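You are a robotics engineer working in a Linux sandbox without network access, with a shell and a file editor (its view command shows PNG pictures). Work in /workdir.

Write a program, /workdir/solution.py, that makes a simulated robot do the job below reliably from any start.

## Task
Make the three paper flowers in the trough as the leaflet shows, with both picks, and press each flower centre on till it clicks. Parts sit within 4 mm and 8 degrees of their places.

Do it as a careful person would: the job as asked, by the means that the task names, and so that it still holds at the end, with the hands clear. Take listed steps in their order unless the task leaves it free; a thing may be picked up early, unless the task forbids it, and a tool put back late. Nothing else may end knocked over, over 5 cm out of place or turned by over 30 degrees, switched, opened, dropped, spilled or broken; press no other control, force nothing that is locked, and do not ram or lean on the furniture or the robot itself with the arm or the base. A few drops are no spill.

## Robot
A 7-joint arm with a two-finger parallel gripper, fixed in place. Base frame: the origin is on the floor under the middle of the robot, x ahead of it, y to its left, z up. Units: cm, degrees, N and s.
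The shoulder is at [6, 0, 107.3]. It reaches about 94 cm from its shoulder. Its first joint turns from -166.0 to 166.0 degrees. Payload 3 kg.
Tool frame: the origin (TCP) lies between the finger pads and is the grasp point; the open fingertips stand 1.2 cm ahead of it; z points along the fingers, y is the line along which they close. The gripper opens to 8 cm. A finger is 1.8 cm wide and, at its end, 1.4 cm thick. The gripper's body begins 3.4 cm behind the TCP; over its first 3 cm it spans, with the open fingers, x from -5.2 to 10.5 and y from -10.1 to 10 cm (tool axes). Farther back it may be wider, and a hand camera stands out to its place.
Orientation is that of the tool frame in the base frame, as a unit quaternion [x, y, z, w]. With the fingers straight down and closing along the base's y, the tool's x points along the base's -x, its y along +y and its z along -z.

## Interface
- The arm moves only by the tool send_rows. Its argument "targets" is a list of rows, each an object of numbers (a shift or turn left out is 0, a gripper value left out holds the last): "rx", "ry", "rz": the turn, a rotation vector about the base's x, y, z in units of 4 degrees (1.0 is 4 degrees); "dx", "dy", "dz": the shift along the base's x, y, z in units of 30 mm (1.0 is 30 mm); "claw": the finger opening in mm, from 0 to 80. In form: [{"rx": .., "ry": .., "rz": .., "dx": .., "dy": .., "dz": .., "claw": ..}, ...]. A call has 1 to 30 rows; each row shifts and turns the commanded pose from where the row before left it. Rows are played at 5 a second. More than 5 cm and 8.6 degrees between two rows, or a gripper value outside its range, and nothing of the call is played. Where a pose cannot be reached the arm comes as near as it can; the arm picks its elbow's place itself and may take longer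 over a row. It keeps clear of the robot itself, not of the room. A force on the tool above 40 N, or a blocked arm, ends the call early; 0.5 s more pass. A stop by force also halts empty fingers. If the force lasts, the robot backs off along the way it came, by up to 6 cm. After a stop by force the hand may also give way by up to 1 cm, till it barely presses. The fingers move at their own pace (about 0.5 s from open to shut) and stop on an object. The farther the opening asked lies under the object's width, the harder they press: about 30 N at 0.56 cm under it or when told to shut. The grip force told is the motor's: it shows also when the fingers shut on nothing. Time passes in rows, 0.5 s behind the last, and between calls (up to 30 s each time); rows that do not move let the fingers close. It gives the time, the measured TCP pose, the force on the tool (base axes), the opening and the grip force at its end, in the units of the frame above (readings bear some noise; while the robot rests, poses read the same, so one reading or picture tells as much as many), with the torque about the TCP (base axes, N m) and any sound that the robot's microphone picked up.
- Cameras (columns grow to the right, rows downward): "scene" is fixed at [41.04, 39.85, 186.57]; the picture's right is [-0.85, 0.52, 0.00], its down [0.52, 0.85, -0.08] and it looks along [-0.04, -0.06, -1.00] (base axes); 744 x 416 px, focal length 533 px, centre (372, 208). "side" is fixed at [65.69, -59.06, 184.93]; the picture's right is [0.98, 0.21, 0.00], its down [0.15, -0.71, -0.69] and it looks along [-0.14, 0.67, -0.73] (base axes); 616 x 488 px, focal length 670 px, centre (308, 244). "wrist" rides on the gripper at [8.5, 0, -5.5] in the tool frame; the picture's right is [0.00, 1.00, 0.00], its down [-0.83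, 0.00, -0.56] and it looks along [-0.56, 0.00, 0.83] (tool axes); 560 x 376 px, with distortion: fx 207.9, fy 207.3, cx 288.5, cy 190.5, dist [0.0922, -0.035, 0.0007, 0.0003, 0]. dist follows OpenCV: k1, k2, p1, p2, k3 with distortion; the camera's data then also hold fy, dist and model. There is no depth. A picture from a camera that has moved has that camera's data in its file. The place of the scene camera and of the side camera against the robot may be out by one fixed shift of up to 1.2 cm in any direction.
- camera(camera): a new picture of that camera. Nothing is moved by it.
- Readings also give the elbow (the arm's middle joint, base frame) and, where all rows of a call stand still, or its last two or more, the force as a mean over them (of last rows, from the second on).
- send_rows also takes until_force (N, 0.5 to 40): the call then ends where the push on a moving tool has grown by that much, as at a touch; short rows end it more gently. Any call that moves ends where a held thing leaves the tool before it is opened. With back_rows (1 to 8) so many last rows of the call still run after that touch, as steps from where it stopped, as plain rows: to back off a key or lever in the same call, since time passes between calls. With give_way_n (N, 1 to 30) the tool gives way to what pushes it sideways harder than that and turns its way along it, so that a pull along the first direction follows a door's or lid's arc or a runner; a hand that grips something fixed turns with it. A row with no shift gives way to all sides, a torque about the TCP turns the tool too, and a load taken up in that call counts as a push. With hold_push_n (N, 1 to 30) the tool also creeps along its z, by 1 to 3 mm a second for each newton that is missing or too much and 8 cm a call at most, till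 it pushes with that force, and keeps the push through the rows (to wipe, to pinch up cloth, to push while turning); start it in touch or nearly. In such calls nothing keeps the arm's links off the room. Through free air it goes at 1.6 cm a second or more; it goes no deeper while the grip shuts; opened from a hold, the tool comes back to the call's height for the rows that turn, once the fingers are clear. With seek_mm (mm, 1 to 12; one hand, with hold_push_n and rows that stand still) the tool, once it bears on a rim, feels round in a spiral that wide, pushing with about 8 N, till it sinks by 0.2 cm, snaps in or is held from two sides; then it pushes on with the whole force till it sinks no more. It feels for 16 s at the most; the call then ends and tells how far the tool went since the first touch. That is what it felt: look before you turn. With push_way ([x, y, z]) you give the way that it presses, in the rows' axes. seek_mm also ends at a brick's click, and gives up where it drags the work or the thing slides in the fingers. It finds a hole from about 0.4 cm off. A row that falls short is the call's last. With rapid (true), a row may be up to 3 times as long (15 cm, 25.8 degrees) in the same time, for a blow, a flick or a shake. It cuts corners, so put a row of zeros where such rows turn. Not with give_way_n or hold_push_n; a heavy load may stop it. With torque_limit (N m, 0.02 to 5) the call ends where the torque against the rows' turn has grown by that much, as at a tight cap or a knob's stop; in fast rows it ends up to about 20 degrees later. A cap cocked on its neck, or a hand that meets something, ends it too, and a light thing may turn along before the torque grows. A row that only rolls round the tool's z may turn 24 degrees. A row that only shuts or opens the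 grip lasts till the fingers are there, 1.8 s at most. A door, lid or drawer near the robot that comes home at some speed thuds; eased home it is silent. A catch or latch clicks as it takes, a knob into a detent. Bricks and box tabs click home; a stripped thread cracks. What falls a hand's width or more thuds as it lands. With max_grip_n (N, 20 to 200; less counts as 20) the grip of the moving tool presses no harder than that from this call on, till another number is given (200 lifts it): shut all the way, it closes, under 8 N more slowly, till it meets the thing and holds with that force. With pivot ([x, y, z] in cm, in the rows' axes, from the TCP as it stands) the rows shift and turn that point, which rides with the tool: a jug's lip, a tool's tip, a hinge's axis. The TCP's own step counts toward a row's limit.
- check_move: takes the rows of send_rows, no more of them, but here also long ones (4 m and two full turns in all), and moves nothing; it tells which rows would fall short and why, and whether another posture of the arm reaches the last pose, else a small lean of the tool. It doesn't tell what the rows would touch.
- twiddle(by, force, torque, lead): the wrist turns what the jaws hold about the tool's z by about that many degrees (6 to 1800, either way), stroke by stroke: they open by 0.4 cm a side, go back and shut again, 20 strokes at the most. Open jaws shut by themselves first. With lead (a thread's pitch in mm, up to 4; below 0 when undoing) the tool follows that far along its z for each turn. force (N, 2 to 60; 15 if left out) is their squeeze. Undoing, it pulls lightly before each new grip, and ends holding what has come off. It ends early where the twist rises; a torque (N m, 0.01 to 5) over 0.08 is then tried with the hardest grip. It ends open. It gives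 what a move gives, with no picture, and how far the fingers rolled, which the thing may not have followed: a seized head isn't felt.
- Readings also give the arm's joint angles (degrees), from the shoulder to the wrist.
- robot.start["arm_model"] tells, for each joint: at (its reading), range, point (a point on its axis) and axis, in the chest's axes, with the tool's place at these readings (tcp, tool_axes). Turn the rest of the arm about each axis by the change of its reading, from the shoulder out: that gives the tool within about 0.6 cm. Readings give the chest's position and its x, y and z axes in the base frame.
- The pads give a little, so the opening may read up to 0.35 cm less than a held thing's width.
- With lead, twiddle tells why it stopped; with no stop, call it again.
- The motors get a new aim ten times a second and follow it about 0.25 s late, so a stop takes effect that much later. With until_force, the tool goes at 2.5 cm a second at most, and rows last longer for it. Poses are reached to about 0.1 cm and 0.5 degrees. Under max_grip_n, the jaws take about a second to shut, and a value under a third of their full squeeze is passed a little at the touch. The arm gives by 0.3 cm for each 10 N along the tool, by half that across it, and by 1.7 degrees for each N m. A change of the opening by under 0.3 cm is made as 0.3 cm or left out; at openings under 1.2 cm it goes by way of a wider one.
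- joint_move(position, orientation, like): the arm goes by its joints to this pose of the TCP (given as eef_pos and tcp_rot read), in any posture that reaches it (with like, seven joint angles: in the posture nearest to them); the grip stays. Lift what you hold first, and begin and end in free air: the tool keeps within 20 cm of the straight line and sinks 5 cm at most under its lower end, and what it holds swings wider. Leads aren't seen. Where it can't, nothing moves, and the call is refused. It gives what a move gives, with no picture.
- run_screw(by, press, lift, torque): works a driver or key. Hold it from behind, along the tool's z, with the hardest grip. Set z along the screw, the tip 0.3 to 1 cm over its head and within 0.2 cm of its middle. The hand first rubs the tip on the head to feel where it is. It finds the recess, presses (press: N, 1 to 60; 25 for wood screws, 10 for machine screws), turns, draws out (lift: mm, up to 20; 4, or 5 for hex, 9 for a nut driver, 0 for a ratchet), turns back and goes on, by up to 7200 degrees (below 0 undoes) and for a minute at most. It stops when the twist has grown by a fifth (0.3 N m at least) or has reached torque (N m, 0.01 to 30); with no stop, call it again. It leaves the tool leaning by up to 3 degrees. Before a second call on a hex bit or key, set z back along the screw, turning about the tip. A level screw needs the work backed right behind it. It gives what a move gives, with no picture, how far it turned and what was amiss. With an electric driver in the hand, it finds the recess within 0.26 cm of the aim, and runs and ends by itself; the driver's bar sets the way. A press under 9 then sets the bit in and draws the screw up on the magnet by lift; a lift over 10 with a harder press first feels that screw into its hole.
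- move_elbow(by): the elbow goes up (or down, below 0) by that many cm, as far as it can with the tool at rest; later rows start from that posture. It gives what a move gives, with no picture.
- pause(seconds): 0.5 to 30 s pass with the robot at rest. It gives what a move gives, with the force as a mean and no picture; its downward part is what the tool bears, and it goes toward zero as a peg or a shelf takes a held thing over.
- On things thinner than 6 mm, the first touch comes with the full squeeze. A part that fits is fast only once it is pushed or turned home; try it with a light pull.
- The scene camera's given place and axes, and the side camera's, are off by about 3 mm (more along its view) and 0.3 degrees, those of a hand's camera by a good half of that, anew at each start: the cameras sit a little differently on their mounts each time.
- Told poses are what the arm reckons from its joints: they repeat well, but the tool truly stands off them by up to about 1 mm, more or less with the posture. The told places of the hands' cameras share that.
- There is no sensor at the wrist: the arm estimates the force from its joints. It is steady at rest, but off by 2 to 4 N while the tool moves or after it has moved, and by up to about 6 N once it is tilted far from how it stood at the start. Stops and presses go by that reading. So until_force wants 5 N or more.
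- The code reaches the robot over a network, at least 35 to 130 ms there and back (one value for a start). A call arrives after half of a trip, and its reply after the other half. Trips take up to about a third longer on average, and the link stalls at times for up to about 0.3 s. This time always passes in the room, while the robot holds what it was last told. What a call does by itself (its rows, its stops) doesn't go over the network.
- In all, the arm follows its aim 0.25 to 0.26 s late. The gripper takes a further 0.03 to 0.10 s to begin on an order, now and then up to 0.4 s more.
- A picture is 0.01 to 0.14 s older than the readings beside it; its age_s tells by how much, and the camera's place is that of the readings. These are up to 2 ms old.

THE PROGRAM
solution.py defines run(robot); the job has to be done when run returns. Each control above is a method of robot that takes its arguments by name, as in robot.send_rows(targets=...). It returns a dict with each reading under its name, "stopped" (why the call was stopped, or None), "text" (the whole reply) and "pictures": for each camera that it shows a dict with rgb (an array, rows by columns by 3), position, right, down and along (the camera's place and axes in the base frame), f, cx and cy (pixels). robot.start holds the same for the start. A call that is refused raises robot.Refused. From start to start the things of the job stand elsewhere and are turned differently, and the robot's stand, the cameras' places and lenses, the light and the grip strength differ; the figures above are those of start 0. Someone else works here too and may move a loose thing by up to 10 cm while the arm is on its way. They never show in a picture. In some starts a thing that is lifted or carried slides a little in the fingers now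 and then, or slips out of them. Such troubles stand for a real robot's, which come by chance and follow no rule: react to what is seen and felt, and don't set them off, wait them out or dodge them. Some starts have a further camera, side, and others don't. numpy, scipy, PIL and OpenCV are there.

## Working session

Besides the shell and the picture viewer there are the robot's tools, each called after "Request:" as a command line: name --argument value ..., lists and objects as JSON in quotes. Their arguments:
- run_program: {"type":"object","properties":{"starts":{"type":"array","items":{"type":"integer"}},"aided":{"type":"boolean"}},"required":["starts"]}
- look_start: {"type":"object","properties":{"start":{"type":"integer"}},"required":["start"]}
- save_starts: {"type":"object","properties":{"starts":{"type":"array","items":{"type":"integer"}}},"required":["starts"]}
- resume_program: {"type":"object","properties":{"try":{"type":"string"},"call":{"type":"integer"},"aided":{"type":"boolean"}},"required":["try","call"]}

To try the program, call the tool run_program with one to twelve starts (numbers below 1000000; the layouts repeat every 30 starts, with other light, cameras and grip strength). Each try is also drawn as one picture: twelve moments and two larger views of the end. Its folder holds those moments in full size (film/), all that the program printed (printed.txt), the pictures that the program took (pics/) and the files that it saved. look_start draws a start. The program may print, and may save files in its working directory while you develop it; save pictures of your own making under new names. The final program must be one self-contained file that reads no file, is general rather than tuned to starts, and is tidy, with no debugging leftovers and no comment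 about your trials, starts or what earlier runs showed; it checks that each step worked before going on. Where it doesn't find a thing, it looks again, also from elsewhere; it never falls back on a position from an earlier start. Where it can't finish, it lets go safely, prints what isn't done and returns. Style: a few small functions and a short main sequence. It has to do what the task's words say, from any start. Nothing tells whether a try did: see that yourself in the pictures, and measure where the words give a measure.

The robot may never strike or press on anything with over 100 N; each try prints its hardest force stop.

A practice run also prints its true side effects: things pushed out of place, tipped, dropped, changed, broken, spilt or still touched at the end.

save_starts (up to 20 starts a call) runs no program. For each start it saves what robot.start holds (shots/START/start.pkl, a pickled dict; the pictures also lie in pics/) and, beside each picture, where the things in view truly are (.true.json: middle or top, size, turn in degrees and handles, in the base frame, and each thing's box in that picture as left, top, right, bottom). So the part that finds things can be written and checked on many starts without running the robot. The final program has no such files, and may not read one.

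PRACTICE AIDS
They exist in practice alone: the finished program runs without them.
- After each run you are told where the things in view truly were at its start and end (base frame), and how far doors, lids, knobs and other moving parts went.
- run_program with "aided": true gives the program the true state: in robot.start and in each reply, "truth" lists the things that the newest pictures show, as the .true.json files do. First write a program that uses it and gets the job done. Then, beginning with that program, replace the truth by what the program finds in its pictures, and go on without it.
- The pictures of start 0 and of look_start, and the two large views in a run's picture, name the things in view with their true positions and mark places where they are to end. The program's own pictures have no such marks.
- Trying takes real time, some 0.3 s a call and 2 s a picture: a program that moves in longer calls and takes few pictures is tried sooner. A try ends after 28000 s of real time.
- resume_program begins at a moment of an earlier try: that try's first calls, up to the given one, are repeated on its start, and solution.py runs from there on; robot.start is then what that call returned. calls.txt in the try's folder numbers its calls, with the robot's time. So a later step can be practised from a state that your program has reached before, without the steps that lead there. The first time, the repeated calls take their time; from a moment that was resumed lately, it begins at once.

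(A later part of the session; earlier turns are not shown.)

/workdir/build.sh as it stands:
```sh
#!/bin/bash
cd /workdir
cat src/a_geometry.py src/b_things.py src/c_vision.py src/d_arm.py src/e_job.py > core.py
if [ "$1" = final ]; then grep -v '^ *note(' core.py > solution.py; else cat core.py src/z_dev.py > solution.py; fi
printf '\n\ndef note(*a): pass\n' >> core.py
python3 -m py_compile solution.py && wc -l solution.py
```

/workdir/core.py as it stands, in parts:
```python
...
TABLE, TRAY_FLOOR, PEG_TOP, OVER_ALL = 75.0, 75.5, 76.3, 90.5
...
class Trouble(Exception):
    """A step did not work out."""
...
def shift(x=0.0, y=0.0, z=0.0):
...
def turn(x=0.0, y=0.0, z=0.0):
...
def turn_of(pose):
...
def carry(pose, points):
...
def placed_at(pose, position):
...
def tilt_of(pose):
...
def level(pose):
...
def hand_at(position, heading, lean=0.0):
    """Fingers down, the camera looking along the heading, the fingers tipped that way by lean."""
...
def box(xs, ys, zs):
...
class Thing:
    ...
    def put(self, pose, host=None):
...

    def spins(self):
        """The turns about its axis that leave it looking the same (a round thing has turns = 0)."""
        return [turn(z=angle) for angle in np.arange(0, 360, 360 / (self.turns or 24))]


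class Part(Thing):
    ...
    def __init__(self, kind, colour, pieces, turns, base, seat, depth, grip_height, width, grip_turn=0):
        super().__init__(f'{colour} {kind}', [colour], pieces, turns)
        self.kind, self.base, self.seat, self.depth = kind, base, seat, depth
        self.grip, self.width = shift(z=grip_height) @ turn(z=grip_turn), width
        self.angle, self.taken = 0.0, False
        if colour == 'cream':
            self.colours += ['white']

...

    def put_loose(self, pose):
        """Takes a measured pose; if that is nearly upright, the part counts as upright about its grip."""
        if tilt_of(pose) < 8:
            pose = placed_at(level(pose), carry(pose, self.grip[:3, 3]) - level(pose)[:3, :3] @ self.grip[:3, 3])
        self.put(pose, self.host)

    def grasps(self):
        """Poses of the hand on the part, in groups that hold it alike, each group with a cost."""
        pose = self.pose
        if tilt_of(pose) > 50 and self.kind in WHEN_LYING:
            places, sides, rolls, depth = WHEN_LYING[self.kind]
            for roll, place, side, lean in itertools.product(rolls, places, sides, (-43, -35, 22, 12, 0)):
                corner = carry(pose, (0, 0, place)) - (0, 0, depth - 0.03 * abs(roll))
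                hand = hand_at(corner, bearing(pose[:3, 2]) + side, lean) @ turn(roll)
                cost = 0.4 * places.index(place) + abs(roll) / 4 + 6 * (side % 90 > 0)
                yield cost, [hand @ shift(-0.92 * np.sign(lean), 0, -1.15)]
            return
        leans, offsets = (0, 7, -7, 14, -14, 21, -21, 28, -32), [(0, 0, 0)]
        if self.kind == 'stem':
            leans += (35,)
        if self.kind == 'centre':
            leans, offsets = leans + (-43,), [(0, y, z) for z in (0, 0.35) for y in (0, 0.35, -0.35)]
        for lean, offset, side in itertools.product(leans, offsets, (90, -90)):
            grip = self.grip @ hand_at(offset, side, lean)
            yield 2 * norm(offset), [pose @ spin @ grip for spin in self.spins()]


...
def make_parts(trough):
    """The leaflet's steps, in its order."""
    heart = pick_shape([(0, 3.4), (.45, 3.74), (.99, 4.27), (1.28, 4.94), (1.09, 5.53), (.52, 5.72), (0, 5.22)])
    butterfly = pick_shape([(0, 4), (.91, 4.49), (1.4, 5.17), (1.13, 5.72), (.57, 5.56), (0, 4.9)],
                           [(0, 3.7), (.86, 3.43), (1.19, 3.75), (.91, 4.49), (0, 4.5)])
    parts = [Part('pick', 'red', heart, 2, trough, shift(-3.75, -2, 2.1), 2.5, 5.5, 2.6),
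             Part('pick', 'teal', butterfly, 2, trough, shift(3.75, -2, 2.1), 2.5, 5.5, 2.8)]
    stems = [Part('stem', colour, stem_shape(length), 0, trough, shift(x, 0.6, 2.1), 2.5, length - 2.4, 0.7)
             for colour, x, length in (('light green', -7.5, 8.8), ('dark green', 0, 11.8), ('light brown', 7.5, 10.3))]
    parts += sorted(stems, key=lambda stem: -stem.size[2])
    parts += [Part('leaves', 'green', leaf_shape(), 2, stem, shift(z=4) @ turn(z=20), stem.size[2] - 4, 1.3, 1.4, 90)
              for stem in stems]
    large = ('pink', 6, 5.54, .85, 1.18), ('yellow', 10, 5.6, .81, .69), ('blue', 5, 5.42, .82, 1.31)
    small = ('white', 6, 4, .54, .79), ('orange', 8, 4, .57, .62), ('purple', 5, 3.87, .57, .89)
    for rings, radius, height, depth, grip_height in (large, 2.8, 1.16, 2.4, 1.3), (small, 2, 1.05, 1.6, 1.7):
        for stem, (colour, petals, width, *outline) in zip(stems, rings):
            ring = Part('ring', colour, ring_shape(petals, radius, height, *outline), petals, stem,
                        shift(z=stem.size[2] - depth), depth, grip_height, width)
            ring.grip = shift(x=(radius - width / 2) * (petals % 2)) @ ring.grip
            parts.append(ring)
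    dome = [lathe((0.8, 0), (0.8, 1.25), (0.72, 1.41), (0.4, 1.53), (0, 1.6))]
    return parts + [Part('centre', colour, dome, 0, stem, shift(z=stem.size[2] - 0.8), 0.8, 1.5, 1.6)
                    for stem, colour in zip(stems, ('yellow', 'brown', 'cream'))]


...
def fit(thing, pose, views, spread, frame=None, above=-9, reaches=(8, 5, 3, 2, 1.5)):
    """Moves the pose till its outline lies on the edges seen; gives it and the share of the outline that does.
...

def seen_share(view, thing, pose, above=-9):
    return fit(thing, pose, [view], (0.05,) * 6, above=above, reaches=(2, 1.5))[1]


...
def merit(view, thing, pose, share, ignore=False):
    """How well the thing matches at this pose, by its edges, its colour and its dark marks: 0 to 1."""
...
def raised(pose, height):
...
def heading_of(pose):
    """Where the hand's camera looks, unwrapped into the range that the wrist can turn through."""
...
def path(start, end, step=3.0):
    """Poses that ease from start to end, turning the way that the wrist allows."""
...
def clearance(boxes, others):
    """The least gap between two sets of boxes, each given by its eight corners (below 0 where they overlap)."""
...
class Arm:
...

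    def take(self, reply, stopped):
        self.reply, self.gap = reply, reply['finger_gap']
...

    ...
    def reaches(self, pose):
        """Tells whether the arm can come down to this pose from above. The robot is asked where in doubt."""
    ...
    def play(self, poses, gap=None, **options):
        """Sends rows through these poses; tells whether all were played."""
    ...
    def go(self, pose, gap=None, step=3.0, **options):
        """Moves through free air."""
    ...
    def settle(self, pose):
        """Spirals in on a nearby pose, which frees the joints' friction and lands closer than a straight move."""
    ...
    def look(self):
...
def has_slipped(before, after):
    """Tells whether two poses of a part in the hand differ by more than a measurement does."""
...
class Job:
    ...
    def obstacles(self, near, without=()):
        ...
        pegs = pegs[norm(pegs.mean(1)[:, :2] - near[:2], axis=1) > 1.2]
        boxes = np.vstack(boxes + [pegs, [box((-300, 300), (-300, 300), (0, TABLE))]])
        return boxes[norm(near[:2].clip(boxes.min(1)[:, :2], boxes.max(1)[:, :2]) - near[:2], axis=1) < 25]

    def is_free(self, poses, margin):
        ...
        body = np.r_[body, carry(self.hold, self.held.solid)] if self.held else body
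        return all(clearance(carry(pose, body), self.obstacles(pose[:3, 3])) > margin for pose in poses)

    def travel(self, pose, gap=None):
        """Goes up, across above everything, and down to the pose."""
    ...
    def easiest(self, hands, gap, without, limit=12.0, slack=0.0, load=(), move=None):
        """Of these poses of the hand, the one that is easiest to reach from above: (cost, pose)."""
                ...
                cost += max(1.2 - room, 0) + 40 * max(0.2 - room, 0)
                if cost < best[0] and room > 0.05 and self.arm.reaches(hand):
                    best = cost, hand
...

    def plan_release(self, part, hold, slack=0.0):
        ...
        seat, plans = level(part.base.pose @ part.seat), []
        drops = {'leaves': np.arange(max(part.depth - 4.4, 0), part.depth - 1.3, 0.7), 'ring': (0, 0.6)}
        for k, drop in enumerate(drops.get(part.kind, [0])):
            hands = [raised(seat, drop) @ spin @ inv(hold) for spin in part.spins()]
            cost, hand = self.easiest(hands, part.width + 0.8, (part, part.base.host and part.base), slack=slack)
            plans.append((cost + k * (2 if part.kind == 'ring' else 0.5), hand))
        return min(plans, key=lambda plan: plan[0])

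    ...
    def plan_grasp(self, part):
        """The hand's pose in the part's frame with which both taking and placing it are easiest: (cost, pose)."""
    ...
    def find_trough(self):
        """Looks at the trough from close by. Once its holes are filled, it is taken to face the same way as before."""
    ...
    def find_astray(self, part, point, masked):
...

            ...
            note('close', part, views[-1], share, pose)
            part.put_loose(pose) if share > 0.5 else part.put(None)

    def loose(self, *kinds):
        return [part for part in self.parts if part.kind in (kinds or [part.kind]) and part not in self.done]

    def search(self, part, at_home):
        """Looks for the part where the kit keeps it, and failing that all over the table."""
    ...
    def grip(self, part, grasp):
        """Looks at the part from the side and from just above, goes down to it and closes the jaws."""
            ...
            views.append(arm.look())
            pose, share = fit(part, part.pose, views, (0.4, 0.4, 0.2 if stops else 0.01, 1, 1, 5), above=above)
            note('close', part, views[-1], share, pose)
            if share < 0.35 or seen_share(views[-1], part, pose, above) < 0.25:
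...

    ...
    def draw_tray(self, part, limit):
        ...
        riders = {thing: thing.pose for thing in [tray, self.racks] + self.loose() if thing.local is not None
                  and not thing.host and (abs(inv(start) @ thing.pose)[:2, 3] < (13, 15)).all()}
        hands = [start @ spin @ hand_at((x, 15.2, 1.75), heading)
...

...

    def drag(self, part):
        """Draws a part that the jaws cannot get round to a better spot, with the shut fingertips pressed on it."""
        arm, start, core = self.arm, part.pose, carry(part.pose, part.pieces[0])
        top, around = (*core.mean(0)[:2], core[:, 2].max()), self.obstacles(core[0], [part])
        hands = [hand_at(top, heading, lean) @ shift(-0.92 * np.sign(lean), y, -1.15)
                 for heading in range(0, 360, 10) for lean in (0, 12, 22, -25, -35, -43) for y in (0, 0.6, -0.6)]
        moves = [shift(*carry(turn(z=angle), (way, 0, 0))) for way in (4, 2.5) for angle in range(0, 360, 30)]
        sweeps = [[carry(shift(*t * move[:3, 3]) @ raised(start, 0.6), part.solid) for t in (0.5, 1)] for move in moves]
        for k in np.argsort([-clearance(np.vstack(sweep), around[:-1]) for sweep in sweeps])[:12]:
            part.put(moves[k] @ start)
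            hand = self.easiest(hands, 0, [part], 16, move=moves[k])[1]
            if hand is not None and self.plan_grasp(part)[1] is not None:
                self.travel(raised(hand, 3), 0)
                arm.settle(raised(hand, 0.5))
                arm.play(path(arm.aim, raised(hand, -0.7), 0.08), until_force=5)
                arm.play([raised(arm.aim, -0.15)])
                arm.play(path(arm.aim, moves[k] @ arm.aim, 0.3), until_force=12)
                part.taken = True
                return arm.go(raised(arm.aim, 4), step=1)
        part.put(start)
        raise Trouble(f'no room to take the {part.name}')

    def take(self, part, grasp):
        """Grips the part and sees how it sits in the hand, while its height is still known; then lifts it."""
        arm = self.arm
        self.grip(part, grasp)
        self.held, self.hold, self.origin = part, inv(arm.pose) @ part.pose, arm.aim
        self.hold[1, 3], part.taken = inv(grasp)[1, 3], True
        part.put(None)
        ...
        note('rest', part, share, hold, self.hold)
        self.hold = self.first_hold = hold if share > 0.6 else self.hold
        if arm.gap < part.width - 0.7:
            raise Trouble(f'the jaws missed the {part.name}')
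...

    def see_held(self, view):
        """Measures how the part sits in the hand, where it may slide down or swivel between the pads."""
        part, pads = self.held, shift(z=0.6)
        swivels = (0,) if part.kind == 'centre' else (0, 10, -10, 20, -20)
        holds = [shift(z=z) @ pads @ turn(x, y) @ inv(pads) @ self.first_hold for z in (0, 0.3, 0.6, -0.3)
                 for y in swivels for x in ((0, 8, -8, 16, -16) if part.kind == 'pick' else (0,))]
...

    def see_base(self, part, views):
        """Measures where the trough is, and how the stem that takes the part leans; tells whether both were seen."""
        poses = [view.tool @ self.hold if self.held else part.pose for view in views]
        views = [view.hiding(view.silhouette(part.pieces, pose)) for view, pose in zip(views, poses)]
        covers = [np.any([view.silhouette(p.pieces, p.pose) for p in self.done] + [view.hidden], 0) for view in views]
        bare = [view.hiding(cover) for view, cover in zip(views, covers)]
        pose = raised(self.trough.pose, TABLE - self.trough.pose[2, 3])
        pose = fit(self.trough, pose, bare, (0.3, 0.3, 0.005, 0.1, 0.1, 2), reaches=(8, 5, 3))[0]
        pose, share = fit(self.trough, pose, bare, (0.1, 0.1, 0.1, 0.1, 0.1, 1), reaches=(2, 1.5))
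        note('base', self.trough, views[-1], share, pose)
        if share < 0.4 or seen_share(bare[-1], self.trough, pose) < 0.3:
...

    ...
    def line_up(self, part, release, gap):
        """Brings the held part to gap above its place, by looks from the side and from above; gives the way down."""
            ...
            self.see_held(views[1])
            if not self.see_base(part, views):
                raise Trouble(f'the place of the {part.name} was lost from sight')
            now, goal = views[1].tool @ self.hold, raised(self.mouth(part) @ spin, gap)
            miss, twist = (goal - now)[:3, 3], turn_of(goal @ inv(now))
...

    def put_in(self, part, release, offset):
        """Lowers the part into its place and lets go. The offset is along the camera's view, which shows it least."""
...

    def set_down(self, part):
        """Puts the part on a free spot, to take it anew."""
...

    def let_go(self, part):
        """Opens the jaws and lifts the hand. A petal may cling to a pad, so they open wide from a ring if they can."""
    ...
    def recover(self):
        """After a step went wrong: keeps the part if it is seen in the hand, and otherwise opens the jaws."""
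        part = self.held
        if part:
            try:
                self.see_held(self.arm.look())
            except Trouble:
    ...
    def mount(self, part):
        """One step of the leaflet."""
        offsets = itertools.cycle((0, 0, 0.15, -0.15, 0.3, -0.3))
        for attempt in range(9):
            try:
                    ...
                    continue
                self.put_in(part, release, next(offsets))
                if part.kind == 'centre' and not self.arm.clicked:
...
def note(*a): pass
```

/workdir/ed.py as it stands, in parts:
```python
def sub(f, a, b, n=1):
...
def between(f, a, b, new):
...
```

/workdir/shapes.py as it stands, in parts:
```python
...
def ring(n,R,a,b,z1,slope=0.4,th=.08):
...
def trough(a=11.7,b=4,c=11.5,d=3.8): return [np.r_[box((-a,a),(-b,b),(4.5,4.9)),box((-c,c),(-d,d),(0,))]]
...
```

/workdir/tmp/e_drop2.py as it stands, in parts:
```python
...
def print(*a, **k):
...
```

View /workdir/tmp/v.png

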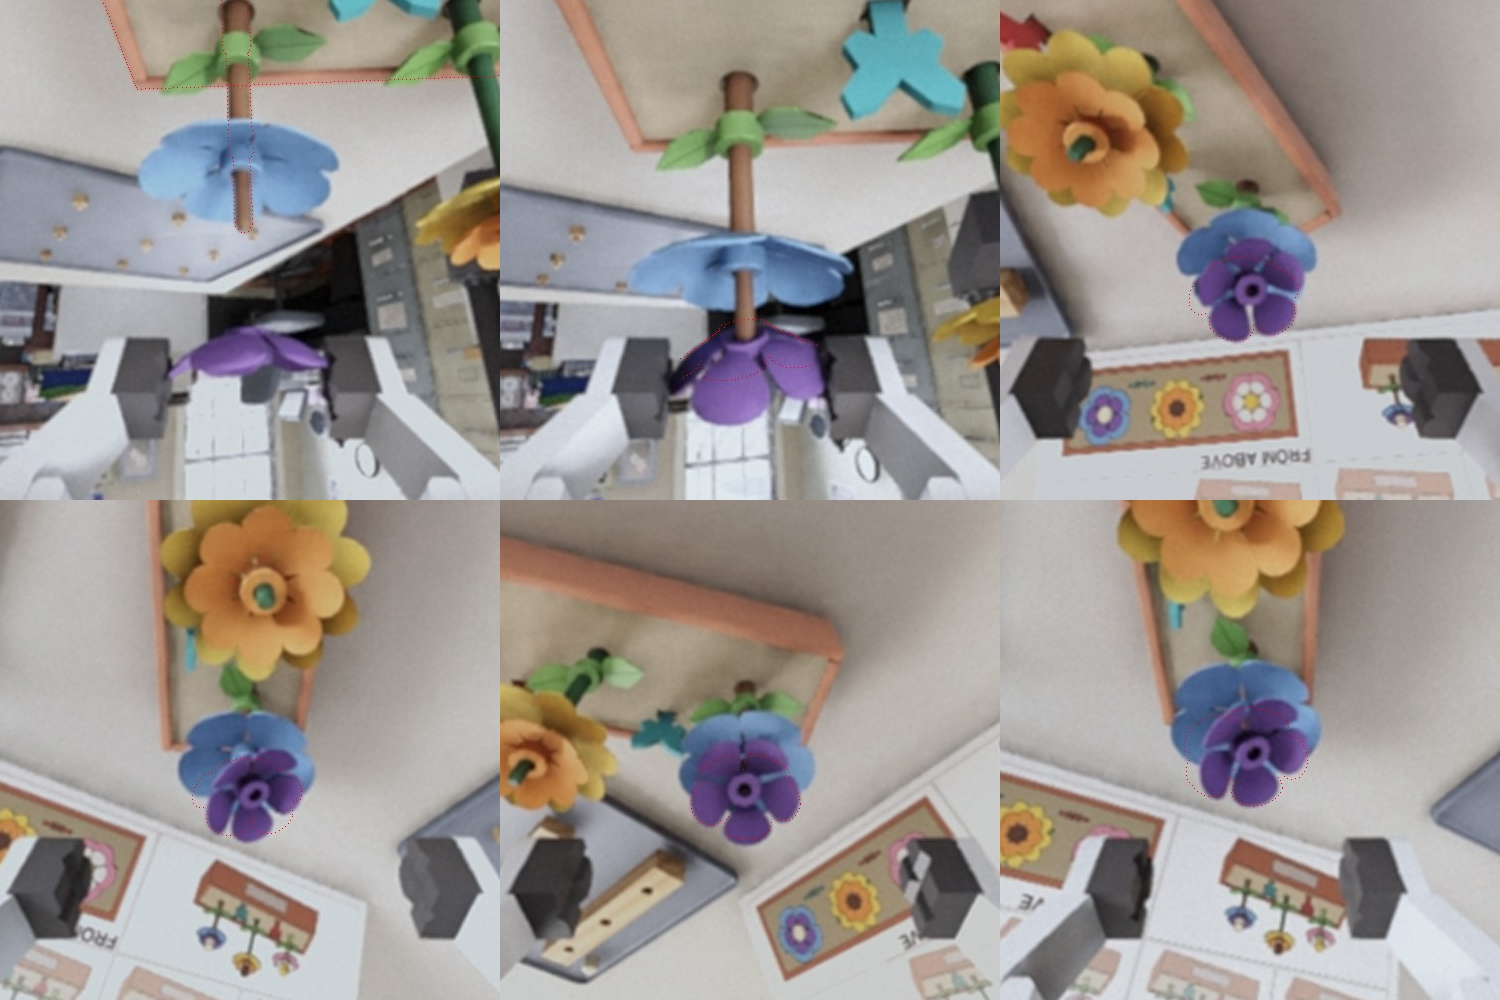

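```bash
cd /workdir && cp -r src src_v43 && cat > tmp/p45.py <<'E'
import sys; sys.path.insert(0,'.')
from ed import *
between('e', "        pose = raised(self.trough.pose, TABLE - self.trough.pose[2, 3])", "        note('base'", '''        low = fit(self.trough, raised(self.trough.pose, TABLE - self.trough.pose[2, 3]), bare,
                  (0.3, 0.3, 0.002, 0.1, 0.1, 2), reaches=(8, 5, 3, 2) if self.trough.marks else (3, 2))[0]
        pose, share = fit(self.trough, low, bare, (0.1, 0.1, 0.1, 0.1, 0.1, 1), reaches=(2, 1.5))
        pose = placed_at(pose, (low + pose)[:3, 3] / 2)
''')
sub('e', '''        """Measures where the trough is, and how the stem that takes the part leans; tells whether both were seen."""
''', '''        """Measures where the trough is, and how the stem that takes the part leans; tells whether both were seen.

        The trough's height is taken halfway between the table's and what the pictures give.
        """
''')
sub('e', '''        self.hold = self.first_hold = hold if share > 0.6 else self.hold
''', '''        if share > 0.6:
            # Seen edge-on in the hand, a flat part is measured less well than it was from above.
            doubt = np.clip((self.hold - hold)[0, 3], -0.2, 0.2) * (0.55 if part.kind in ('leaves', 'ring') else 0)
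            self.hold = shift(doubt) @ hold
        self.first_hold = self.hold
''')
between('e', "        part, pads = self.held, shift(z=0.6)", "        holds = [", '''        part = self.held
        pads = shift(*carry(self.first_hold, (0, 0, part.size[2]))) if part.kind == 'ring' else shift(z=0.6)
        swivels = {'centre': (0,), 'ring': (0, 10, -10, 20, -20, 33, -33)}.get(part.kind, (0, 10, -10, 20, -20))
''')
sub('e', '''            if not self.see_base(part, views):
                raise Trouble(f'the place of the {part.name} was lost from sight')''', '''            if not self.see_base(part, views):
                self.find_trough()
                raise Trouble(f'the place of the {part.name} was lost from sight')''')
between('e', "    def put_in(self", "    def set_down(self", '''    def put_in(self, part, release):
        """Lowers the part into its place and lets go. After a miss it aims off along the camera's view."""
        arm = self.arm
        gap = 2.5 if part.kind == 'ring' else 1.0
        start, way = self.line_up(part, release, gap)
        arm.clicked = False
        if part.offset:
            start = shift(*carry(turn(z=heading_of(start)), (part.offset, 0, 0))) @ start
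            arm.settle(start)
        if part.kind == 'ring':
            self.thread(part, raised(start, -gap))
            arm.go(raised(start, 0.1 - way), step=0.4)
        elif not arm.play(path(arm.aim, raised(start, -way), 0.4), until_force=6):
            if start[2, 3] - arm.pose[2, 3] < min(way - 0.4, 2.5):
                arm.go(start, step=1)
                part.offset = 0.12 * (part.offset <= 0) - part.offset
                raise Trouble(f'the {part.name} did not go in')
            arm.play([raised(arm.aim, 0.2)])
        self.let_go(part)
        part.put(part.base.pose @ part.seat, part.base)

    def thread(self, ring, touch):
        """Eases a ring over its stem's tip. If it meets the tip, it swivels toward it in the light grip."""
        hold = self.hold
        for depth in 0.2, 0.45:
            self.arm.go(raised(touch, -depth), step=0.4)
            self.see_held(self.arm.look())
            if has_slipped(hold, self.hold):
                ring.offset -= np.clip(turn_of(self.hold @ inv(hold))[1] / 100, -0.1, 0.1)
                raise Trouble(f'the {ring.name} did not go on')

''')
sub('e', "        offsets = itertools.cycle((0, 0, 0.15, -0.15, 0.3, -0.3))\n", "")
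sub('e', "self.put_in(part, release, next(offsets))", "self.put_in(part, release)")
sub('b', "self.angle, self.taken = 0.0, False", "self.angle, self.offset, self.taken = 0.0, 0.0, False")
sub('e', "self.hold[1, 3], part.taken = inv(grasp)[1, 3], True", "self.hold[1, 3], part.taken, part.offset = inv(grasp)[1, 3], True, 0.0")
E
python3 tmp/p45.py && ./build.sh && cat tmp/e_from.py && python3 tmp/fails.py 042 | cut -c1-260
```

```text
1402 solution.py

def real_run(robot):
    robot.start = dict(robot.start); robot.start['pictures'] = robot.camera(camera='scene')['pictures']
    T = STATE['truth']; tr = [t for t in T if 'trough' in t['name']][0]
    job = Job(robot); arm = job.arm
    arm.go(raised(arm.aim, max(100 - arm.aim[2, 3], 0)), 8)
    real_find, Job.find_trough = Job.find_trough, lambda s: None
    job.survey(); Job.find_trough = real_find
    job.trough.put(shift(*tr['centre'][:2], 75) @ turn(z=tr['yaw'] + FLIP))
    for part in job.parts[:DONE]:
        part.put(part.base.pose @ part.seat, part.base); job.done.append(part)
        if part.base is job.trough:
            marks = job.trough.marks
            marks.pop(np.argmin([norm(mark.mean(0)[:2] - part.seat[:2, 3]) for mark in marks]))
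    job.find_trough()
    try:
        for part in job.parts[DONE:UNTIL]: job.mount(part)
    except Trouble as e: print('FAILED', e)
    job.withdraw()
042_start102 DROP yellow ring [33.92 56.47 91.9 ] # 442 p 110 lines 584 861
     T:yellow ring is not in hand | P-*8 | P6.03 h-55l2 | P- | P1.24 h92l10 | P3.47 h96l5 | T:yellow ring is not in hand | P6.53 h188l8 | T:hand met something | P1.38 h189l0 | T:yellow ring did not go on*4
        p116 found yellow ring 0.78 [34.01 55.71 75.74] yaw 0.3 tilt 15.2 | err [ 0.02  0.04 -0.  ] yaw 1.3 true tilt 16
        p143 close yellow ring 1.00 [30.85 55.6  75.8 ] yaw 27.3 tilt 0.7 | err [-0.05  0.   -0.02] yaw 0.3 true tilt 1
042_start102 DROP white ring [42.11 29.91 92.21] # 787 p 185 lines 1010 1687
     T:white ring is not in hand | P-*7 | P3.44 h53l0 | T:white ring was not found*3 | P-*17 | T:no room to take white ring | P-*12 | T:no room to take white ring | T:white ring was not found
        p189 found white ring 0.10 [27.8  48.52 74.87] yaw 46.8 tilt 5.5 
        p453 close white ring 0.07 [14.89 49.25 75.98] yaw 4.3 tilt 20.7 
042_start103 DROP red pick [69.96 18.01 95.99] # 24 p 8 lines 29 200
     T:red pick is not in hand | P8.34 h191l43 | T:a pose is out of reach | P8.39 h191l43 | T:a pose is out of reach | P8.37 h191l43 | T:a pose is out of reach | P8.30 h191l43 | T:a pose is out of reach | P8.37 h191l43 | T:a pose is out of reach | P8.36 h191l4
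        p12 found red pick 0.90 [68.77 17.89 75.64] yaw -79.3 tilt 90.3 | err [-0.04 -0.04  0.03] yaw -0.3 true tilt 90
        p42 close red pick 0.97 [68.78 17.88 75.67] yaw -79.2 tilt 88.7 | err [-0.03 -0.05  0.13] yaw -0.2 true tilt 90
042_start103 DROP green leaves [18.17 57.38 81.23] # 580 p 125 lines 634 911
     T:green leaves is not in hand | P-*17 | T:no room to take green leaves | P-*17 | T:no room to take green leaves | P-*17 | T:no room to take green leaves | P-*17 | T:no room to take green leaves | P-*17 | T:no room to take green leaves | P-*17 | T:no room 
        p129 found green leaves 0.73 [18.85 56.42 75.59] yaw -6.7 tilt 17.3 | err [ 0.02 -0.11 -0.16] yaw -0.7 true tilt 25
        p159 close green leaves 0.96 [18.83 56.5  75.71] yaw -6.3 tilt 24.3 | err [-0.   -0.08 -0.06] yaw -0.3 true tilt 25
042_start105 DROP blue ring [42.48 29.32 91.9 ] # 400 p 108 lines 576 857
     T:blue ring is not in hand | P-*17 | T:no room to take blue ring | P-*17 | T:no room to take blue ring | P-*17 | T:no room to take blue ring | P-*17 | T:no room to take blue ring | P-*17 | T:no room to take blue ring | P-*17 | T:no room to take blue ring 
        p114 found blue ring 0.51 [42.2  28.82 74.79] yaw 47.9 tilt 2.3 | err [-0.11 -0.   -0.24] yaw -1.1 true tilt 0
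        p144 close blue ring 0.99 [42.27 28.85 74.84] yaw 49.0 tilt 0.7 | err [-0.06  0.03 -0.18] yaw -0.0 true tilt 0
042_start108 DROP green leaves [27.53 58.98 81.34] # 207 p 52 lines 258 551
     T:green leaves is not in hand | P-*19 | T:no room to take green leaves | P-*19 | T:no room to take green leaves | P-*19 | T:no room to take green leaves | P-*19 | T:no room to take green leaves | P-*19 | T:no room to take green leaves | P-*19 | T:no room 
        p56 found green leaves 0.62 [27.98 59.24 75.63] yaw 114.2 tilt 34.7 | err [ 0.03  0.04 -0.28] yaw 0.2 true tilt 42
        p86 close green leaves 0.89 [27.93 59.22 75.81] yaw 113.7 tilt 41.8 | err [ 0.02  0.05 -0.14] yaw -0.3 true tilt 42
042_start110 DROP green leaves [37.95 40.39 90.28] # 219 p 59 lines 284 551
     T:green leaves is not in hand | P-*16 | T:no room to take green leaves | P-*16 | T:no room to take green leaves | P-*16 | T:no room to take green leaves | P-*16 | T:no room to take green leaves | P-*16 | T:no room to take green leaves | P-*16 | T:no room 
        p63 found green leaves 0.40 [38.18 40.21 74.86] yaw 96.5 tilt 1.0 | err [-0.01  0.01 -0.06] yaw -0.5 true tilt 0
        p93 close green leaves 0.94 [38.14 40.19 74.99] yaw 96.7 tilt 0.8 | err [-0.07 -0.01  0.06] yaw -0.3 true tilt 0
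042_start113 DROP red pick [55.19 38.11 96.07] # 26 p 8 lines 30 479
     T:red pick is not in hand | P-*19 | T:no room to take red pick | P-*7 | P18.76 h129l12 | P-*7 | T:no room to take red pick | T:red pick was not found | P-*7 | P15.72 h193l0 | P-*7 | T:no room to take red pick | T:red pick was not found*2
        p12 found red pick 0.00 [61.96 15.36 75.24] yaw 170.0 tilt 2.4 
        p202 found red pick 0.03 [ 93.6  -12.68  75.03] yaw -39.9 tilt 89.7 
042_start113 DROP light brown stem [43.72 37.29 98.41] # 584 p 225 lines 600 697
     T:light brown stem is not in hand | T:a pose is out of reach*8
        p229 found light brown stem 0.07 [66.56 30.78 76.09] yaw 1.0 tilt 9.7 
        p241 found light brown stem 0.14 [117.94  11.36  75.18] yaw -44.7 tilt 91.8 
042_start113 DROP green leaves [32.6  46.88 81.27] # 793 p 270 lines 852 1146
     T:green leaves is not in hand | P-*19 | T:no room to take green leaves | P-*19 | T:no room to take green leaves | P-*19 | T:no room to take green leaves | P-*19 | T:no room to take green leaves | P-*19 | T:no room to take green leaves | P-*19 | T:no room 
        p274 found green leaves 0.80 [33.18 46.52 75.45] yaw 100.7 tilt 0.8 | err [-0.02 -0.18  0.02] yaw 0.7 true tilt 0
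        p304 close green leaves 0.98 [33.14 46.56 75.41] yaw 100.5 tilt 0.4 | err [-0.07 -0.14 -0.02] yaw 0.5 true tilt 0
042_start118 DROP light brown stem [56.41 31.66 98.41] # 123 p 34 lines 161 362
     T:light brown stem is not in hand | P-*7 | T:no room to take light brown stem | P-*7 | T:no room to take light brown stem | P-*7 | T:no room to take light brown stem | P-*7 | T:no room to take light brown stem | P-*7 | T:no room to take light brown stem |
        p38 found light brown stem 0.05 [67.08 12.81 78.84] yaw 0.2 tilt 11.0 
        p82 close light brown stem 0.55 [107.98  -5.74  75.41] yaw -45.2 tilt 93.1 
042_start119 DROP red pick [82.61 15.6  95.84] # 27 p 8 lines 29 213
     T:red pick is not in hand | P-*6 | P2.00 h52l21 | P-*8 | T:no room to take red pick | P-*6 | T:no room to take red pick | P-*8 | T:no room to take red pick | P-*8 | T:no room to take red pick | P-*6 | T:no room to take red pick | P-*8 | T:no room to take 
        p12 found red pick 0.55 [82.14 15.7  76.83] yaw 142.1 tilt 0.7 | err [-0.05 -0.06 -0.01] yaw -0.9 true tilt 0
        p42 close red pick 0.96 [85.55 15.27 75.82] yaw 78.4 tilt 93.9 | err [ 0.04 -0.1   0.02] yaw 0.4 true tilt 90
```

```bash
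cd /workdir && cat rv.py; ls runs/043_start127/pics | sed -n '300,318p'; python3 - <<'E'
import cv2,numpy as np,glob
fs=sorted(glob.glob('runs/043_start127/pics/*wrist.png'))
fs2=sorted(glob.glob('runs/042_start102/pics/*wrist.png'))
ims=[cv2.imread(fs[i]) for i in (128,154,155,156,157)]+[cv2.imread(fs2[i]) for i in (188,189,190,191)]
cv2.imwrite('tmp/v.png',np.vstack([np.hstack(ims[i:i+3]) for i in (0,3,6)]))
E
```

```text
from core import *
import json, glob
from tv import draw
def load(f, gap=8, err=np.zeros(3)):
    j = json.load(open(f.replace('.png', '.json'))); j['rgb'] = cv2.imread(f)[..., ::-1]
    return View(j, gap, np.array(err))
def pics(run): return [f for f in sorted(glob.glob(f'runs/{run}/pics/*_wrist.png'))]
565_wrist.png
567_wrist.json
567_wrist.png
570_wrist.json
570_wrist.png
572_wrist.json
572_wrist.png
574_wrist.json
574_wrist.png
576_wrist.json
576_wrist.png
578_wrist.json
578_wrist.png
580_wrist.json
580_wrist.png
582_wrist.json
582_wrist.png
585_wrist.json
585_wrist.png
```

View /workdir/tmp/v.png

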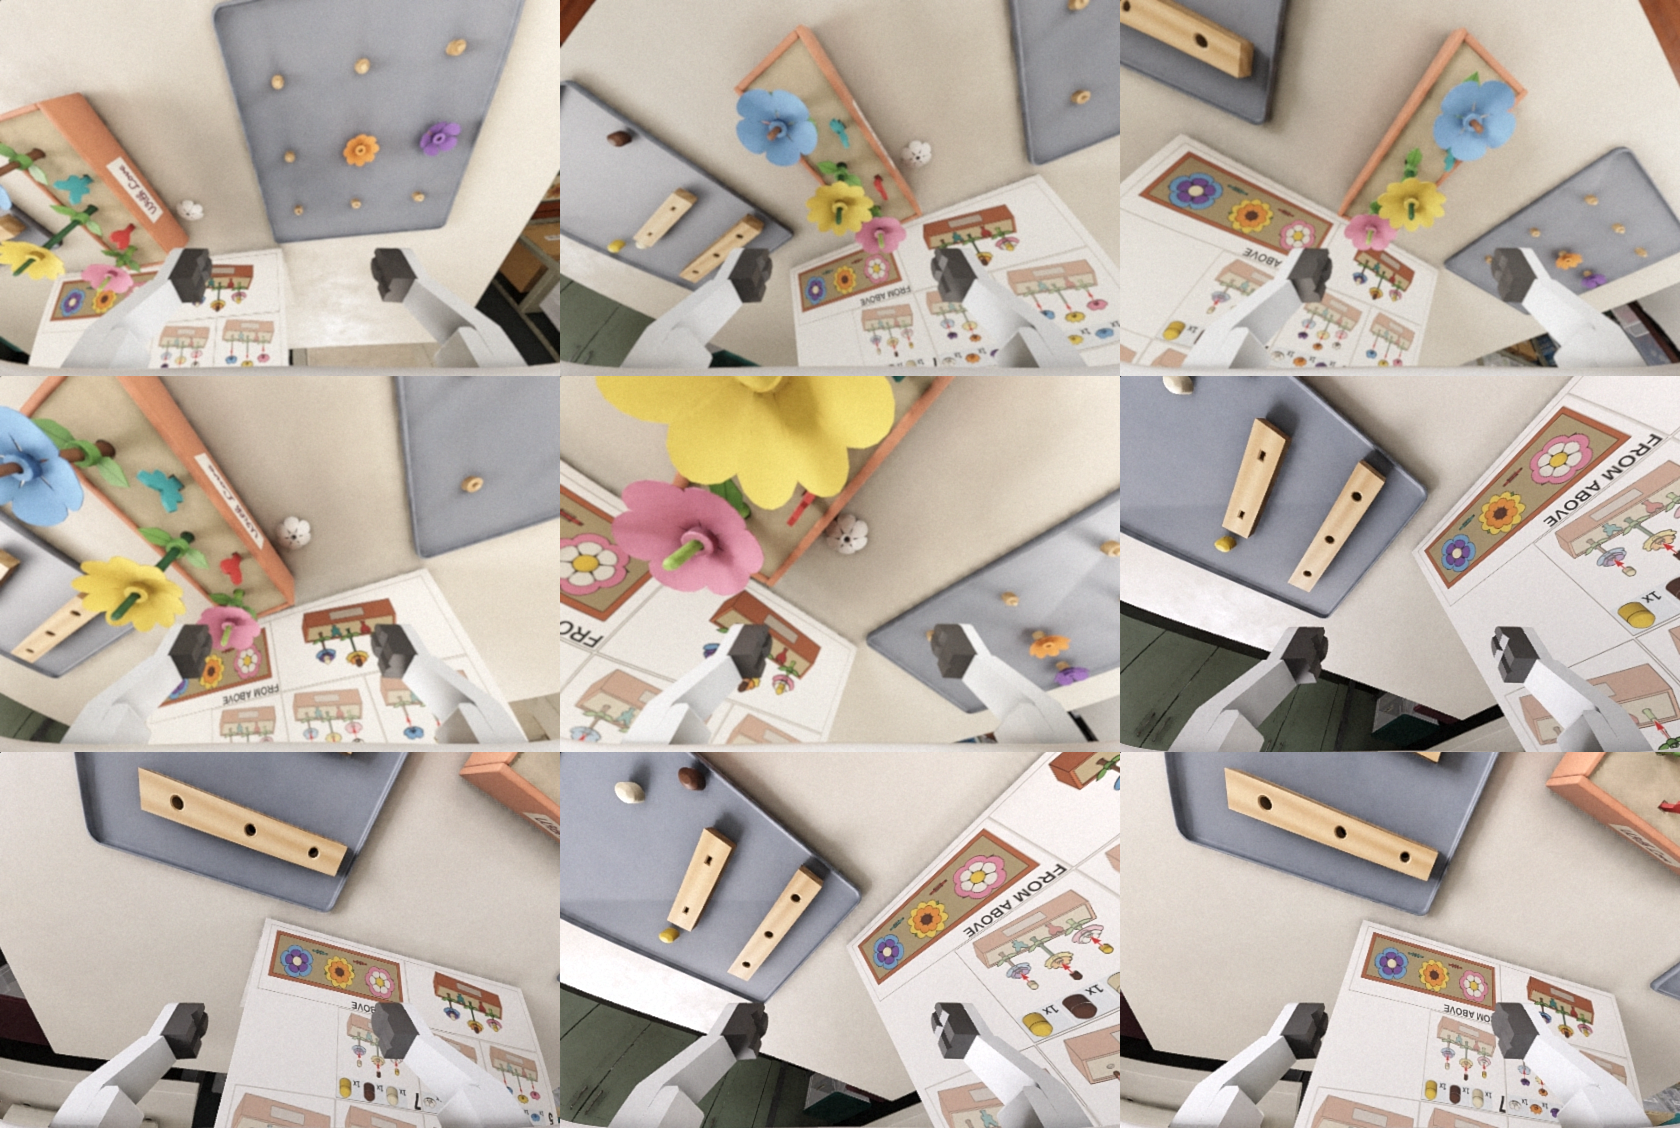

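```bash
cd /workdir && python3 - <<'E'
import glob,re
n=0
for d in sorted(glob.glob('runs/0[234]*')):
    try: L=open(d+'/log.txt').read().split('\n')
    except: continue
    if any(l.startswith('DROP') for l in L) or d[5:8]=='042': continue
    n+=sum(l.startswith('sits') for l in L)
    last=None
    for i,l in enumerate(L):
        if l.startswith('TROUBLE') and 'not in the hand' in l:
            name=l[12:].split(' is ')[0]
            ev=[x for x in L[max(0,i-14):i] if 'left the tool' in x or 'thud' in x]
            nxt=[x for x in L[i:i+120] if ' close '+name in x][:1]
            e=re.search(r'\[([^\]]*)\]',ev[0]).group(1).split()[-1] if ev else '-'
            print(d[5:].replace('_start',' '),name,'z',e,'|',re.sub(r'.*close \w+ \w+( stem)? ','',nxt[0])[:50] if nxt else None)
print(n)
E
```

```text
026 1 teal pick z - | None
027 4 green leaves z 91.83 | 0.99 [17.49 58.41 76.3 ] yaw 38.7 tilt 0.5 | err [
027 5 pink ring z - | 0.82 [32.15 75.62 76.29] yaw 13.7 tilt 1.2 | err [
027 5 pink ring z - | 0.83 [32.18 75.67 76.29] yaw 13.9 tilt 1.1 | err [
027 5 pink ring z - | 0.84 [32.17 75.64 76.29] yaw 14.1 tilt 1.4 | err [
027 5 pink ring z - | 0.84 [32.15 75.64 76.3 ] yaw 13.8 tilt 1.1 | err [
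027 5 pink ring z - | 0.92 [32.17 75.69 76.29] yaw 14.1 tilt 1.1 | err [
027 5 pink ring z - | None
027 6 light brown stem z 98.5 | None
027 7 orange ring z - | 0.45 [21.2  68.86 76.3 ] yaw 0.2 tilt 0.4 | err [-
027 7 orange ring z - | 0.50 [21.21 68.86 76.3 ] yaw 0.4 tilt 0.3 | err [-
027 7 orange ring z - | 0.43 [21.35 68.97 76.3 ] yaw 2.7 tilt 0.3 | err [0
027 7 orange ring z - | 0.49 [21.34 68.94 76.3 ] yaw 1.7 tilt 0.3 | err [-
027 7 orange ring z - | 0.49 [21.32 68.98 76.3 ] yaw 1.2 tilt 0.4 | err [-
027 7 orange ring z - | None
034 3 green leaves z 89.42 | 0.97 [25.4  49.87 76.47] yaw 5.8 tilt 177.5 | err 
038 62 green leaves z 91.85 | 0.95 [24.04 52.08 75.47] yaw 45.7 tilt 1.0 | err [
038 84 blue ring z - | 0.83 [49.1  66.74 75.88] yaw 30.4 tilt 2.7 | err [
039 66 green leaves z 81.11 | 0.97 [20.69 54.23 76.29] yaw 125.0 tilt 0.4 | err 
043 121 green leaves z 81.25 | 0.97 [22.59 54.39 75.56] yaw 103.5 tilt 0.3 
043 123 yellow ring z - | 1.00 [31.5  71.16 76.26] yaw -9.5 tilt 2.0 
043 126 white ring z - | 0.93 [32.8  53.57 76.28] yaw 12.7 tilt 2.8 
043 127 white ring z 92.42 | 0.42 [68.76 20.93 76.94] yaw 15.9 tilt 143.3 
043 128 purple ring z - | 0.99 [22.65 57.23 75.43] yaw 18.7 tilt 1.1 
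921
```

```bash
cd /workdir && cat > tmp/p46.py <<'E'
import sys; sys.path.insert(0,'.')
from ed import *
# fit at a known height
sub('c', "def seen_share(", '''def fit_resting(thing, pose, views, spread, reaches=(8, 5, 3, 2), **options):
    """A fit for a thing whose height is known about as well as pictures tell it: each of the two counts half."""
    known = fit(thing, pose, views, (*spread[:2], 0.002, *spread[3:]), reaches=reaches, **options)[0]
    free, share = fit(thing, known, views, spread, reaches=(2, 1.5, 1.5), **options)
    return placed_at(free, (known + free)[:3, 3] / 2), share


def seen_share(''')
between('e', "        low = fit(self.trough", "        note('base'", '''        pose, share = fit_resting(self.trough, raised(self.trough.pose, TABLE - self.trough.pose[2, 3]), bare,
                                  (0.3, 0.3, 0.1, 0.1, 0.1, 2), (8, 5, 3, 2) if self.trough.marks else (3, 2))
''')
sub('e', '''tells whether both were seen.

        The trough's height is taken halfway between the table's and what the pictures give.
        """''', 'tells whether both were seen."""')
sub('e', '''            pose, share = fit(part, part.pose, views, (0.4, 0.4, 0.2 if stops else 0.01, 1, 1, 5), above=above)
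''', '''            pose, share = fit_resting(part, part.pose, views, (0.4, 0.4, 0.2 if stops else 0.01, 1, 1, 5), above=above)
''')
sub('e', "            part.put_loose(pose)\n", "            self.put_loose(part, pose)\n")
sub('e', "part.put_loose(pose) if share > 0.5 else part.put(None)", '''part.put(None)
            if share > 0.5 and max(merit(view, part, pose, share) for view in views) > 0.15:
                self.put_loose(part, pose)''')
between('b', "    def put_loose(", "    def grasps(", "")
sub('e', "    def loose(self", '''    def put_loose(self, part, pose):
        """Takes a measured pose. Nearly upright counts as upright about the grip, and nothing lies under a floor."""
        if tilt_of(pose) < 8:
            pose = placed_at(level(pose), carry(pose, part.grip[:3, 3]) - level(pose)[:3, :3] @ part.grip[:3, 3])
        part.put(raised(pose, max(self.sunk(part, pose), 0)), part.host)

    def sunk(self, part, pose):
        """How far the part's lowest point lies under the table or the tray's floor."""
        points = carry(pose, np.vstack(part.pieces))
        low = points[points[:, 2].argmin()]
        return (TRAY_FLOOR if self.rack_tray.holds(low) or self.peg_tray.holds(low) else TABLE) - low[2]

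    def loose(self''')
sub('b', "    def spins(self):", '''    def holds(self, point):
        """Tells whether the point is over it."""
        return (abs(carry(inv(self.pose), point) - self.middle) < self.size / 2)[:2].all()

    def spins(self):''')
sub('e', '''                  and not thing.host and (abs(inv(start) @ thing.pose)[:2, 3] < (13, 15)).all()}''', '''                  and not thing.host and tray.holds(thing.pose[:3, 3])}''')
# floors
sub('e', '''        boxes = np.vstack(boxes + [pegs, [box((-300, 300), (-300, 300), (0, TABLE))]])
        return boxes[norm(near[:2].clip(boxes.min(1)[:, :2], boxes.max(1)[:, :2]) - near[:2], axis=1) < 25]
''', '''        boxes = np.vstack(boxes + [pegs, [TABLE_TOP - (0, 0, 0.9)]])
        return boxes[norm(near[:2].clip(boxes.min(1)[:, :2], boxes.max(1)[:, :2]) - near[:2], axis=1) < 25]

    def floors(self):
        """The table and the trays' floors, which the fingertips may come close to."""
        return np.array([TABLE_TOP] + [carry(tray.pose, FLOOR) for tray in (self.rack_tray, self.peg_tray)])
''')
sub('b', "PEGS = ", '''TABLE_TOP, FLOOR = box((-300, 300), (-300, 300), (0, TABLE)), box((-12.8, 12.8), (-14.8, 14.8), (0, 0.5))
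PEGS = ''')
sub('e', "if cost < best[0] and room > 0.05 and self.arm.reaches(hand):", "if cost < best[0] and min(room, clearance(swept, self.floors())) > 0.05 and self.arm.reaches(hand):")
sub('e', "        return all(clearance(carry(pose, body), self.obstacles(pose[:3, 3])) > margin for pose in poses)", "        return all(clearance(carry(pose, body), np.r_[self.obstacles(pose[:3, 3]), self.floors()]) > margin\n                   for pose in poses)")
# deeper grips
sub('b', "stem.size[2] - 4, 1.3, 1.4, 90)", "stem.size[2] - 4, 0.9, 1.4, 90)")
sub('b', "for rings, radius, height, depth, grip_height in (large, 2.8, 1.16, 2.4, 1.3), (small, 2, 1.05, 1.6, 1.7):", "for rings, radius, height, depth in (large, 2.8, 1.16, 2.4), (small, 2, 1.05, 1.6):")
sub('b', "depth, grip_height, width)\n            ring.grip", "depth, 1.3, width)\n            ring.grip")
sub('b', '''        if self.kind == 'centre':
            leans''', '''        if self.kind in ('leaves', 'ring'):
            offsets += [(0, 0, 0.4)] + [(0, y, 0.65) for y in (0, 0.5, -0.5) if self.kind == 'leaves']
        if self.kind == 'centre':
            leans''')
sub('e', "drops = {'leaves': np.arange(max(part.depth - 4.4, 0), part.depth - 1.3, 0.7), 'ring': (0, 0.6)}", "drops = {'leaves': np.arange(part.depth - 3.1 - hold[2, 3], part.depth - 1.3, 0.7), 'ring': (0.1, 0.55, 0.8)}")
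sub('e', "(part, part.base.host and part.base), slack=slack)", "(part, part.base.host and part.base),\n                                      slack=slack * (part.kind != 'ring'))")
sub('e', "k * (2 if part.kind == 'ring' else 0.5)", "k * (1 if part.kind == 'ring' else 0.5)")
sub('e', "arm.go(raised(start, 0.1 - way), step=0.4)", "arm.go(raised(start, -way), step=0.4)")
E
python3 tmp/p46.py && ./build.sh && cat tmp/all_t.py
```

```text
1425 solution.py
import sys; sys.path.insert(0,'.'); sys.path.insert(0,'tmp')
from plan_t import *
from truth import truth
def stretch(pose):
    away, along = pose[:3, 3] - SHOULDER, pose[:3, 2]
    outward = away * [1, 1, 0] - along * (away[:2] @ along[:2])
    return norm(away - 20.7 * along - 8.8 * outward / norm(outward))
def full(s,out=0):
    job=make(s); T=truth(s); get=lambda n:[t for t in T if t['name']==n]
    def put(p,t,z): p.put(shift(*t['centre'][:2],z)@turn(z=t['yaw']))
    P={p.name:p for p in job.parts}
    for n,m in ('red pick','heart pick'),('teal pick','butterfly pick'),('light green stem','short stem'),('dark green stem','long stem'),('light brown stem','medium stem'): put(P[n],get(m)[0],75.5)
    for p,t in zip(job.parts[5:8],get('leaf pair')): put(p,t,76.3)
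    for p,t in zip(job.parts[8:14],get('large petal ring')+get('small petal ring')): put(p,t,76.3)
    mid=np.mean([p.pose[:2,3] for p in job.parts[5:14]],0); job.peg_tray.put(shift(*mid,75)@turn(z=get('large petal ring')[0]['yaw']))
    if out:
        for t in [job.racks,job.rack_tray,job.peg_tray,job.trough,job.leaflet]+job.parts:
            if t.local is not None: t.put(shift(out*.8,out*.6)@t.pose)
    for t in job.rack_tray,job.peg_tray: t.home=t.pose[:3,3]
    job.arm.reaches=lambda p: max(stretch(p),stretch(raised(p,max(94.5-p[2,3],0))))<71.3
    job.travel=job.arm.go=job.arm.jaws=job.arm.settle=job.arm.play=lambda *a,**k: None
    return job
if __name__=='__main__':
  def note(w,*a):
    if w=='plan': last[:]=['%.0f%s'%(a[1][0],'' if a[1][1] is None else '/%d'%round(180-tilt_of(a[1][1])))]
    elif V: print(w,*a)
  core.note=note; last=[]; V=len(sys.argv)==3
  for s in map(int,sys.argv[2:]):
    job=full(s,float(sys.argv[1])); out=[]; t=time.time()
    for p in job.parts:
        if p.local is not None:
            cost,g=job.plan_grasp(p); first=list(last)
            if cost>10 and job.draw_tray(p,cost-4): out+=first+['DRAW']
            else:
                last[:]=first
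                if g is None:
                    job.find_leaflet=lambda: None
                    try: out.append('PUSH' if job.push_leaflet(p) else 'DRAG' + str(job.drag(p)))
                    except Trouble: out.append('FAIL '+p.name)
            out+=last
        p.put(p.base.pose@p.seat,p.base); job.done.append(p)
    print(s,*out,'%.0fs'%(time.time()-t),flush=True)
```

```bash
cd /workdir && cat > tmp/p47.py <<'E'
import sys; sys.path.insert(0,'.')
from ed import *
sub('e', "np.arange(part.depth - 3.1 - hold[2, 3], part.depth - 1.3, 0.7), 'ring': (0.1, 0.55, 0.8)}", "np.arange(max(part.depth - 3.1 - hold[2, 3], 0), part.depth - 1.3, 0.7),\n                 'ring': (0.1, 0.55, 0.8)}")
between('e', "    def drag(self", "    def take(self", '''    def drag(self, part):
        """Draws a part that the jaws cannot get round to a better spot, with the shut fingertips pressed on it."""
        arm, start, core = self.arm, part.pose, carry(part.pose, part.pieces[0])
        top, around = (*core.mean(0)[:2], core[:, 2].max()), self.obstacles(core[0], [part])[:-1]
        flat = level(start) if part.kind in ('leaves', 'ring') else start
        hands = [hand_at(top, heading, lean) @ shift(-0.92 * np.sign(lean), y, -1.15)
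                 for heading in range(0, 360, 10) for lean in (0, 12, 22, -25, -35, -43) for y in (0, 0.6, -0.6)]
        moves = [shift(*carry(turn(z=angle), (way, 0, 0))) for way in (4, 2.5) for angle in range(0, 360, 30)]
        sweeps = [[carry(shift(*t * move[:3, 3]) @ raised(start, 0.6), part.solid) for t in (0.5, 1)] for move in moves]
        options = []
        for k in np.argsort([-clearance(np.vstack(sweep), around) for sweep in sweeps])[:8]:
            part.put(raised(moves[k] @ flat, self.sunk(part, moves[k] @ flat)))
            hand = self.easiest(hands, 0, [part], 16, move=moves[k])[1]
            if hand is not None:
                options.append((self.plan_grasp(part)[0] + len(options), hand, moves[k]))
        part.put(start)
        if not options:
            raise Trouble(f'no room to take the {part.name}')
        _, hand, move = min(options, key=lambda option: option[0])
        self.travel(raised(hand, 3), 0)
        arm.settle(raised(hand, 0.5))
        arm.play(path(arm.aim, raised(hand, -1.2), 0.08), until_force=5)
        arm.play([raised(arm.aim, -0.15)])
        arm.play(path(arm.aim, move @ arm.aim, 0.3), until_force=12)
        arm.go(raised(arm.aim, 4), step=1)
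        part.taken = True

''')
E
python3 tmp/p47.py && ./build.sh && nproc && (for s in 0 3 7 9 11 18 21 28 29; do python3 tmp/all_t.py 0 $s 0 2>&1 | head -1 & done; wait)
```

```text
1431 solution.py
2
21 0/0 0/0 0/0 0/0 0/0 2/0 0/0 0/0 0/0 0/0 1/0 2/0 2/0 2/0 PUSH 31/35 2/0 2/0 71s
18 0/0 0/0 2/14 0/0 1/7 2/7 0/0 0/0 4/21 13/32 DRAW 3/21 0/0 2/0 2/0 2/0 2/0 5/0 2/0 83s
11 0/0 0/0 0/0 0/0 0/0 2/0 0/0 0/0 1/0 1/0 1/0 2/0 2/0 2/0 2/0 4/14 2/0 99s
28 0/0 0/0 1/14 0/0 1/0 1/0 0/0 1/7 0/0 0/0 0/0 2/0 2/0 2/0 4/14 2/0 2/0 109s
9 0/0 1/0 2/21 0/0 1/7 1/0 0/0 1/7 0/0 0/0 0/0 2/0 2/0 2/0 2/7 2/0 35 DRAW 7/21 117s
7 0/0 0/0 0/0 0/0 0/0 2/7 0/0 0/0 1/7 3/21 1/0 2/0 2/0 2/0 2/0 2/0 2/0 124s
29 2/14 0/0 14/35 DRAW 3/35 1/14 2/21 2/7 0/0 0/0 0/0 0/0 1/0 2/0 2/0 2/0 1/0 3/0 1/0 126s
3 0/0 0/0 1/7 0/0 0/0 2/0 0/0 1/0 1/0 0/0 1/0 2/0 2/0 2/0 35 DRAW 14/21 3/0 12/21 137s
0 0/0 0/0 1/7 0/0 0/0 2/7 0/0 0/0 0/0 0/0 0/0 2/0 2/0 2/0 1/0 35 DRAW 9/21 4/7 299s
```

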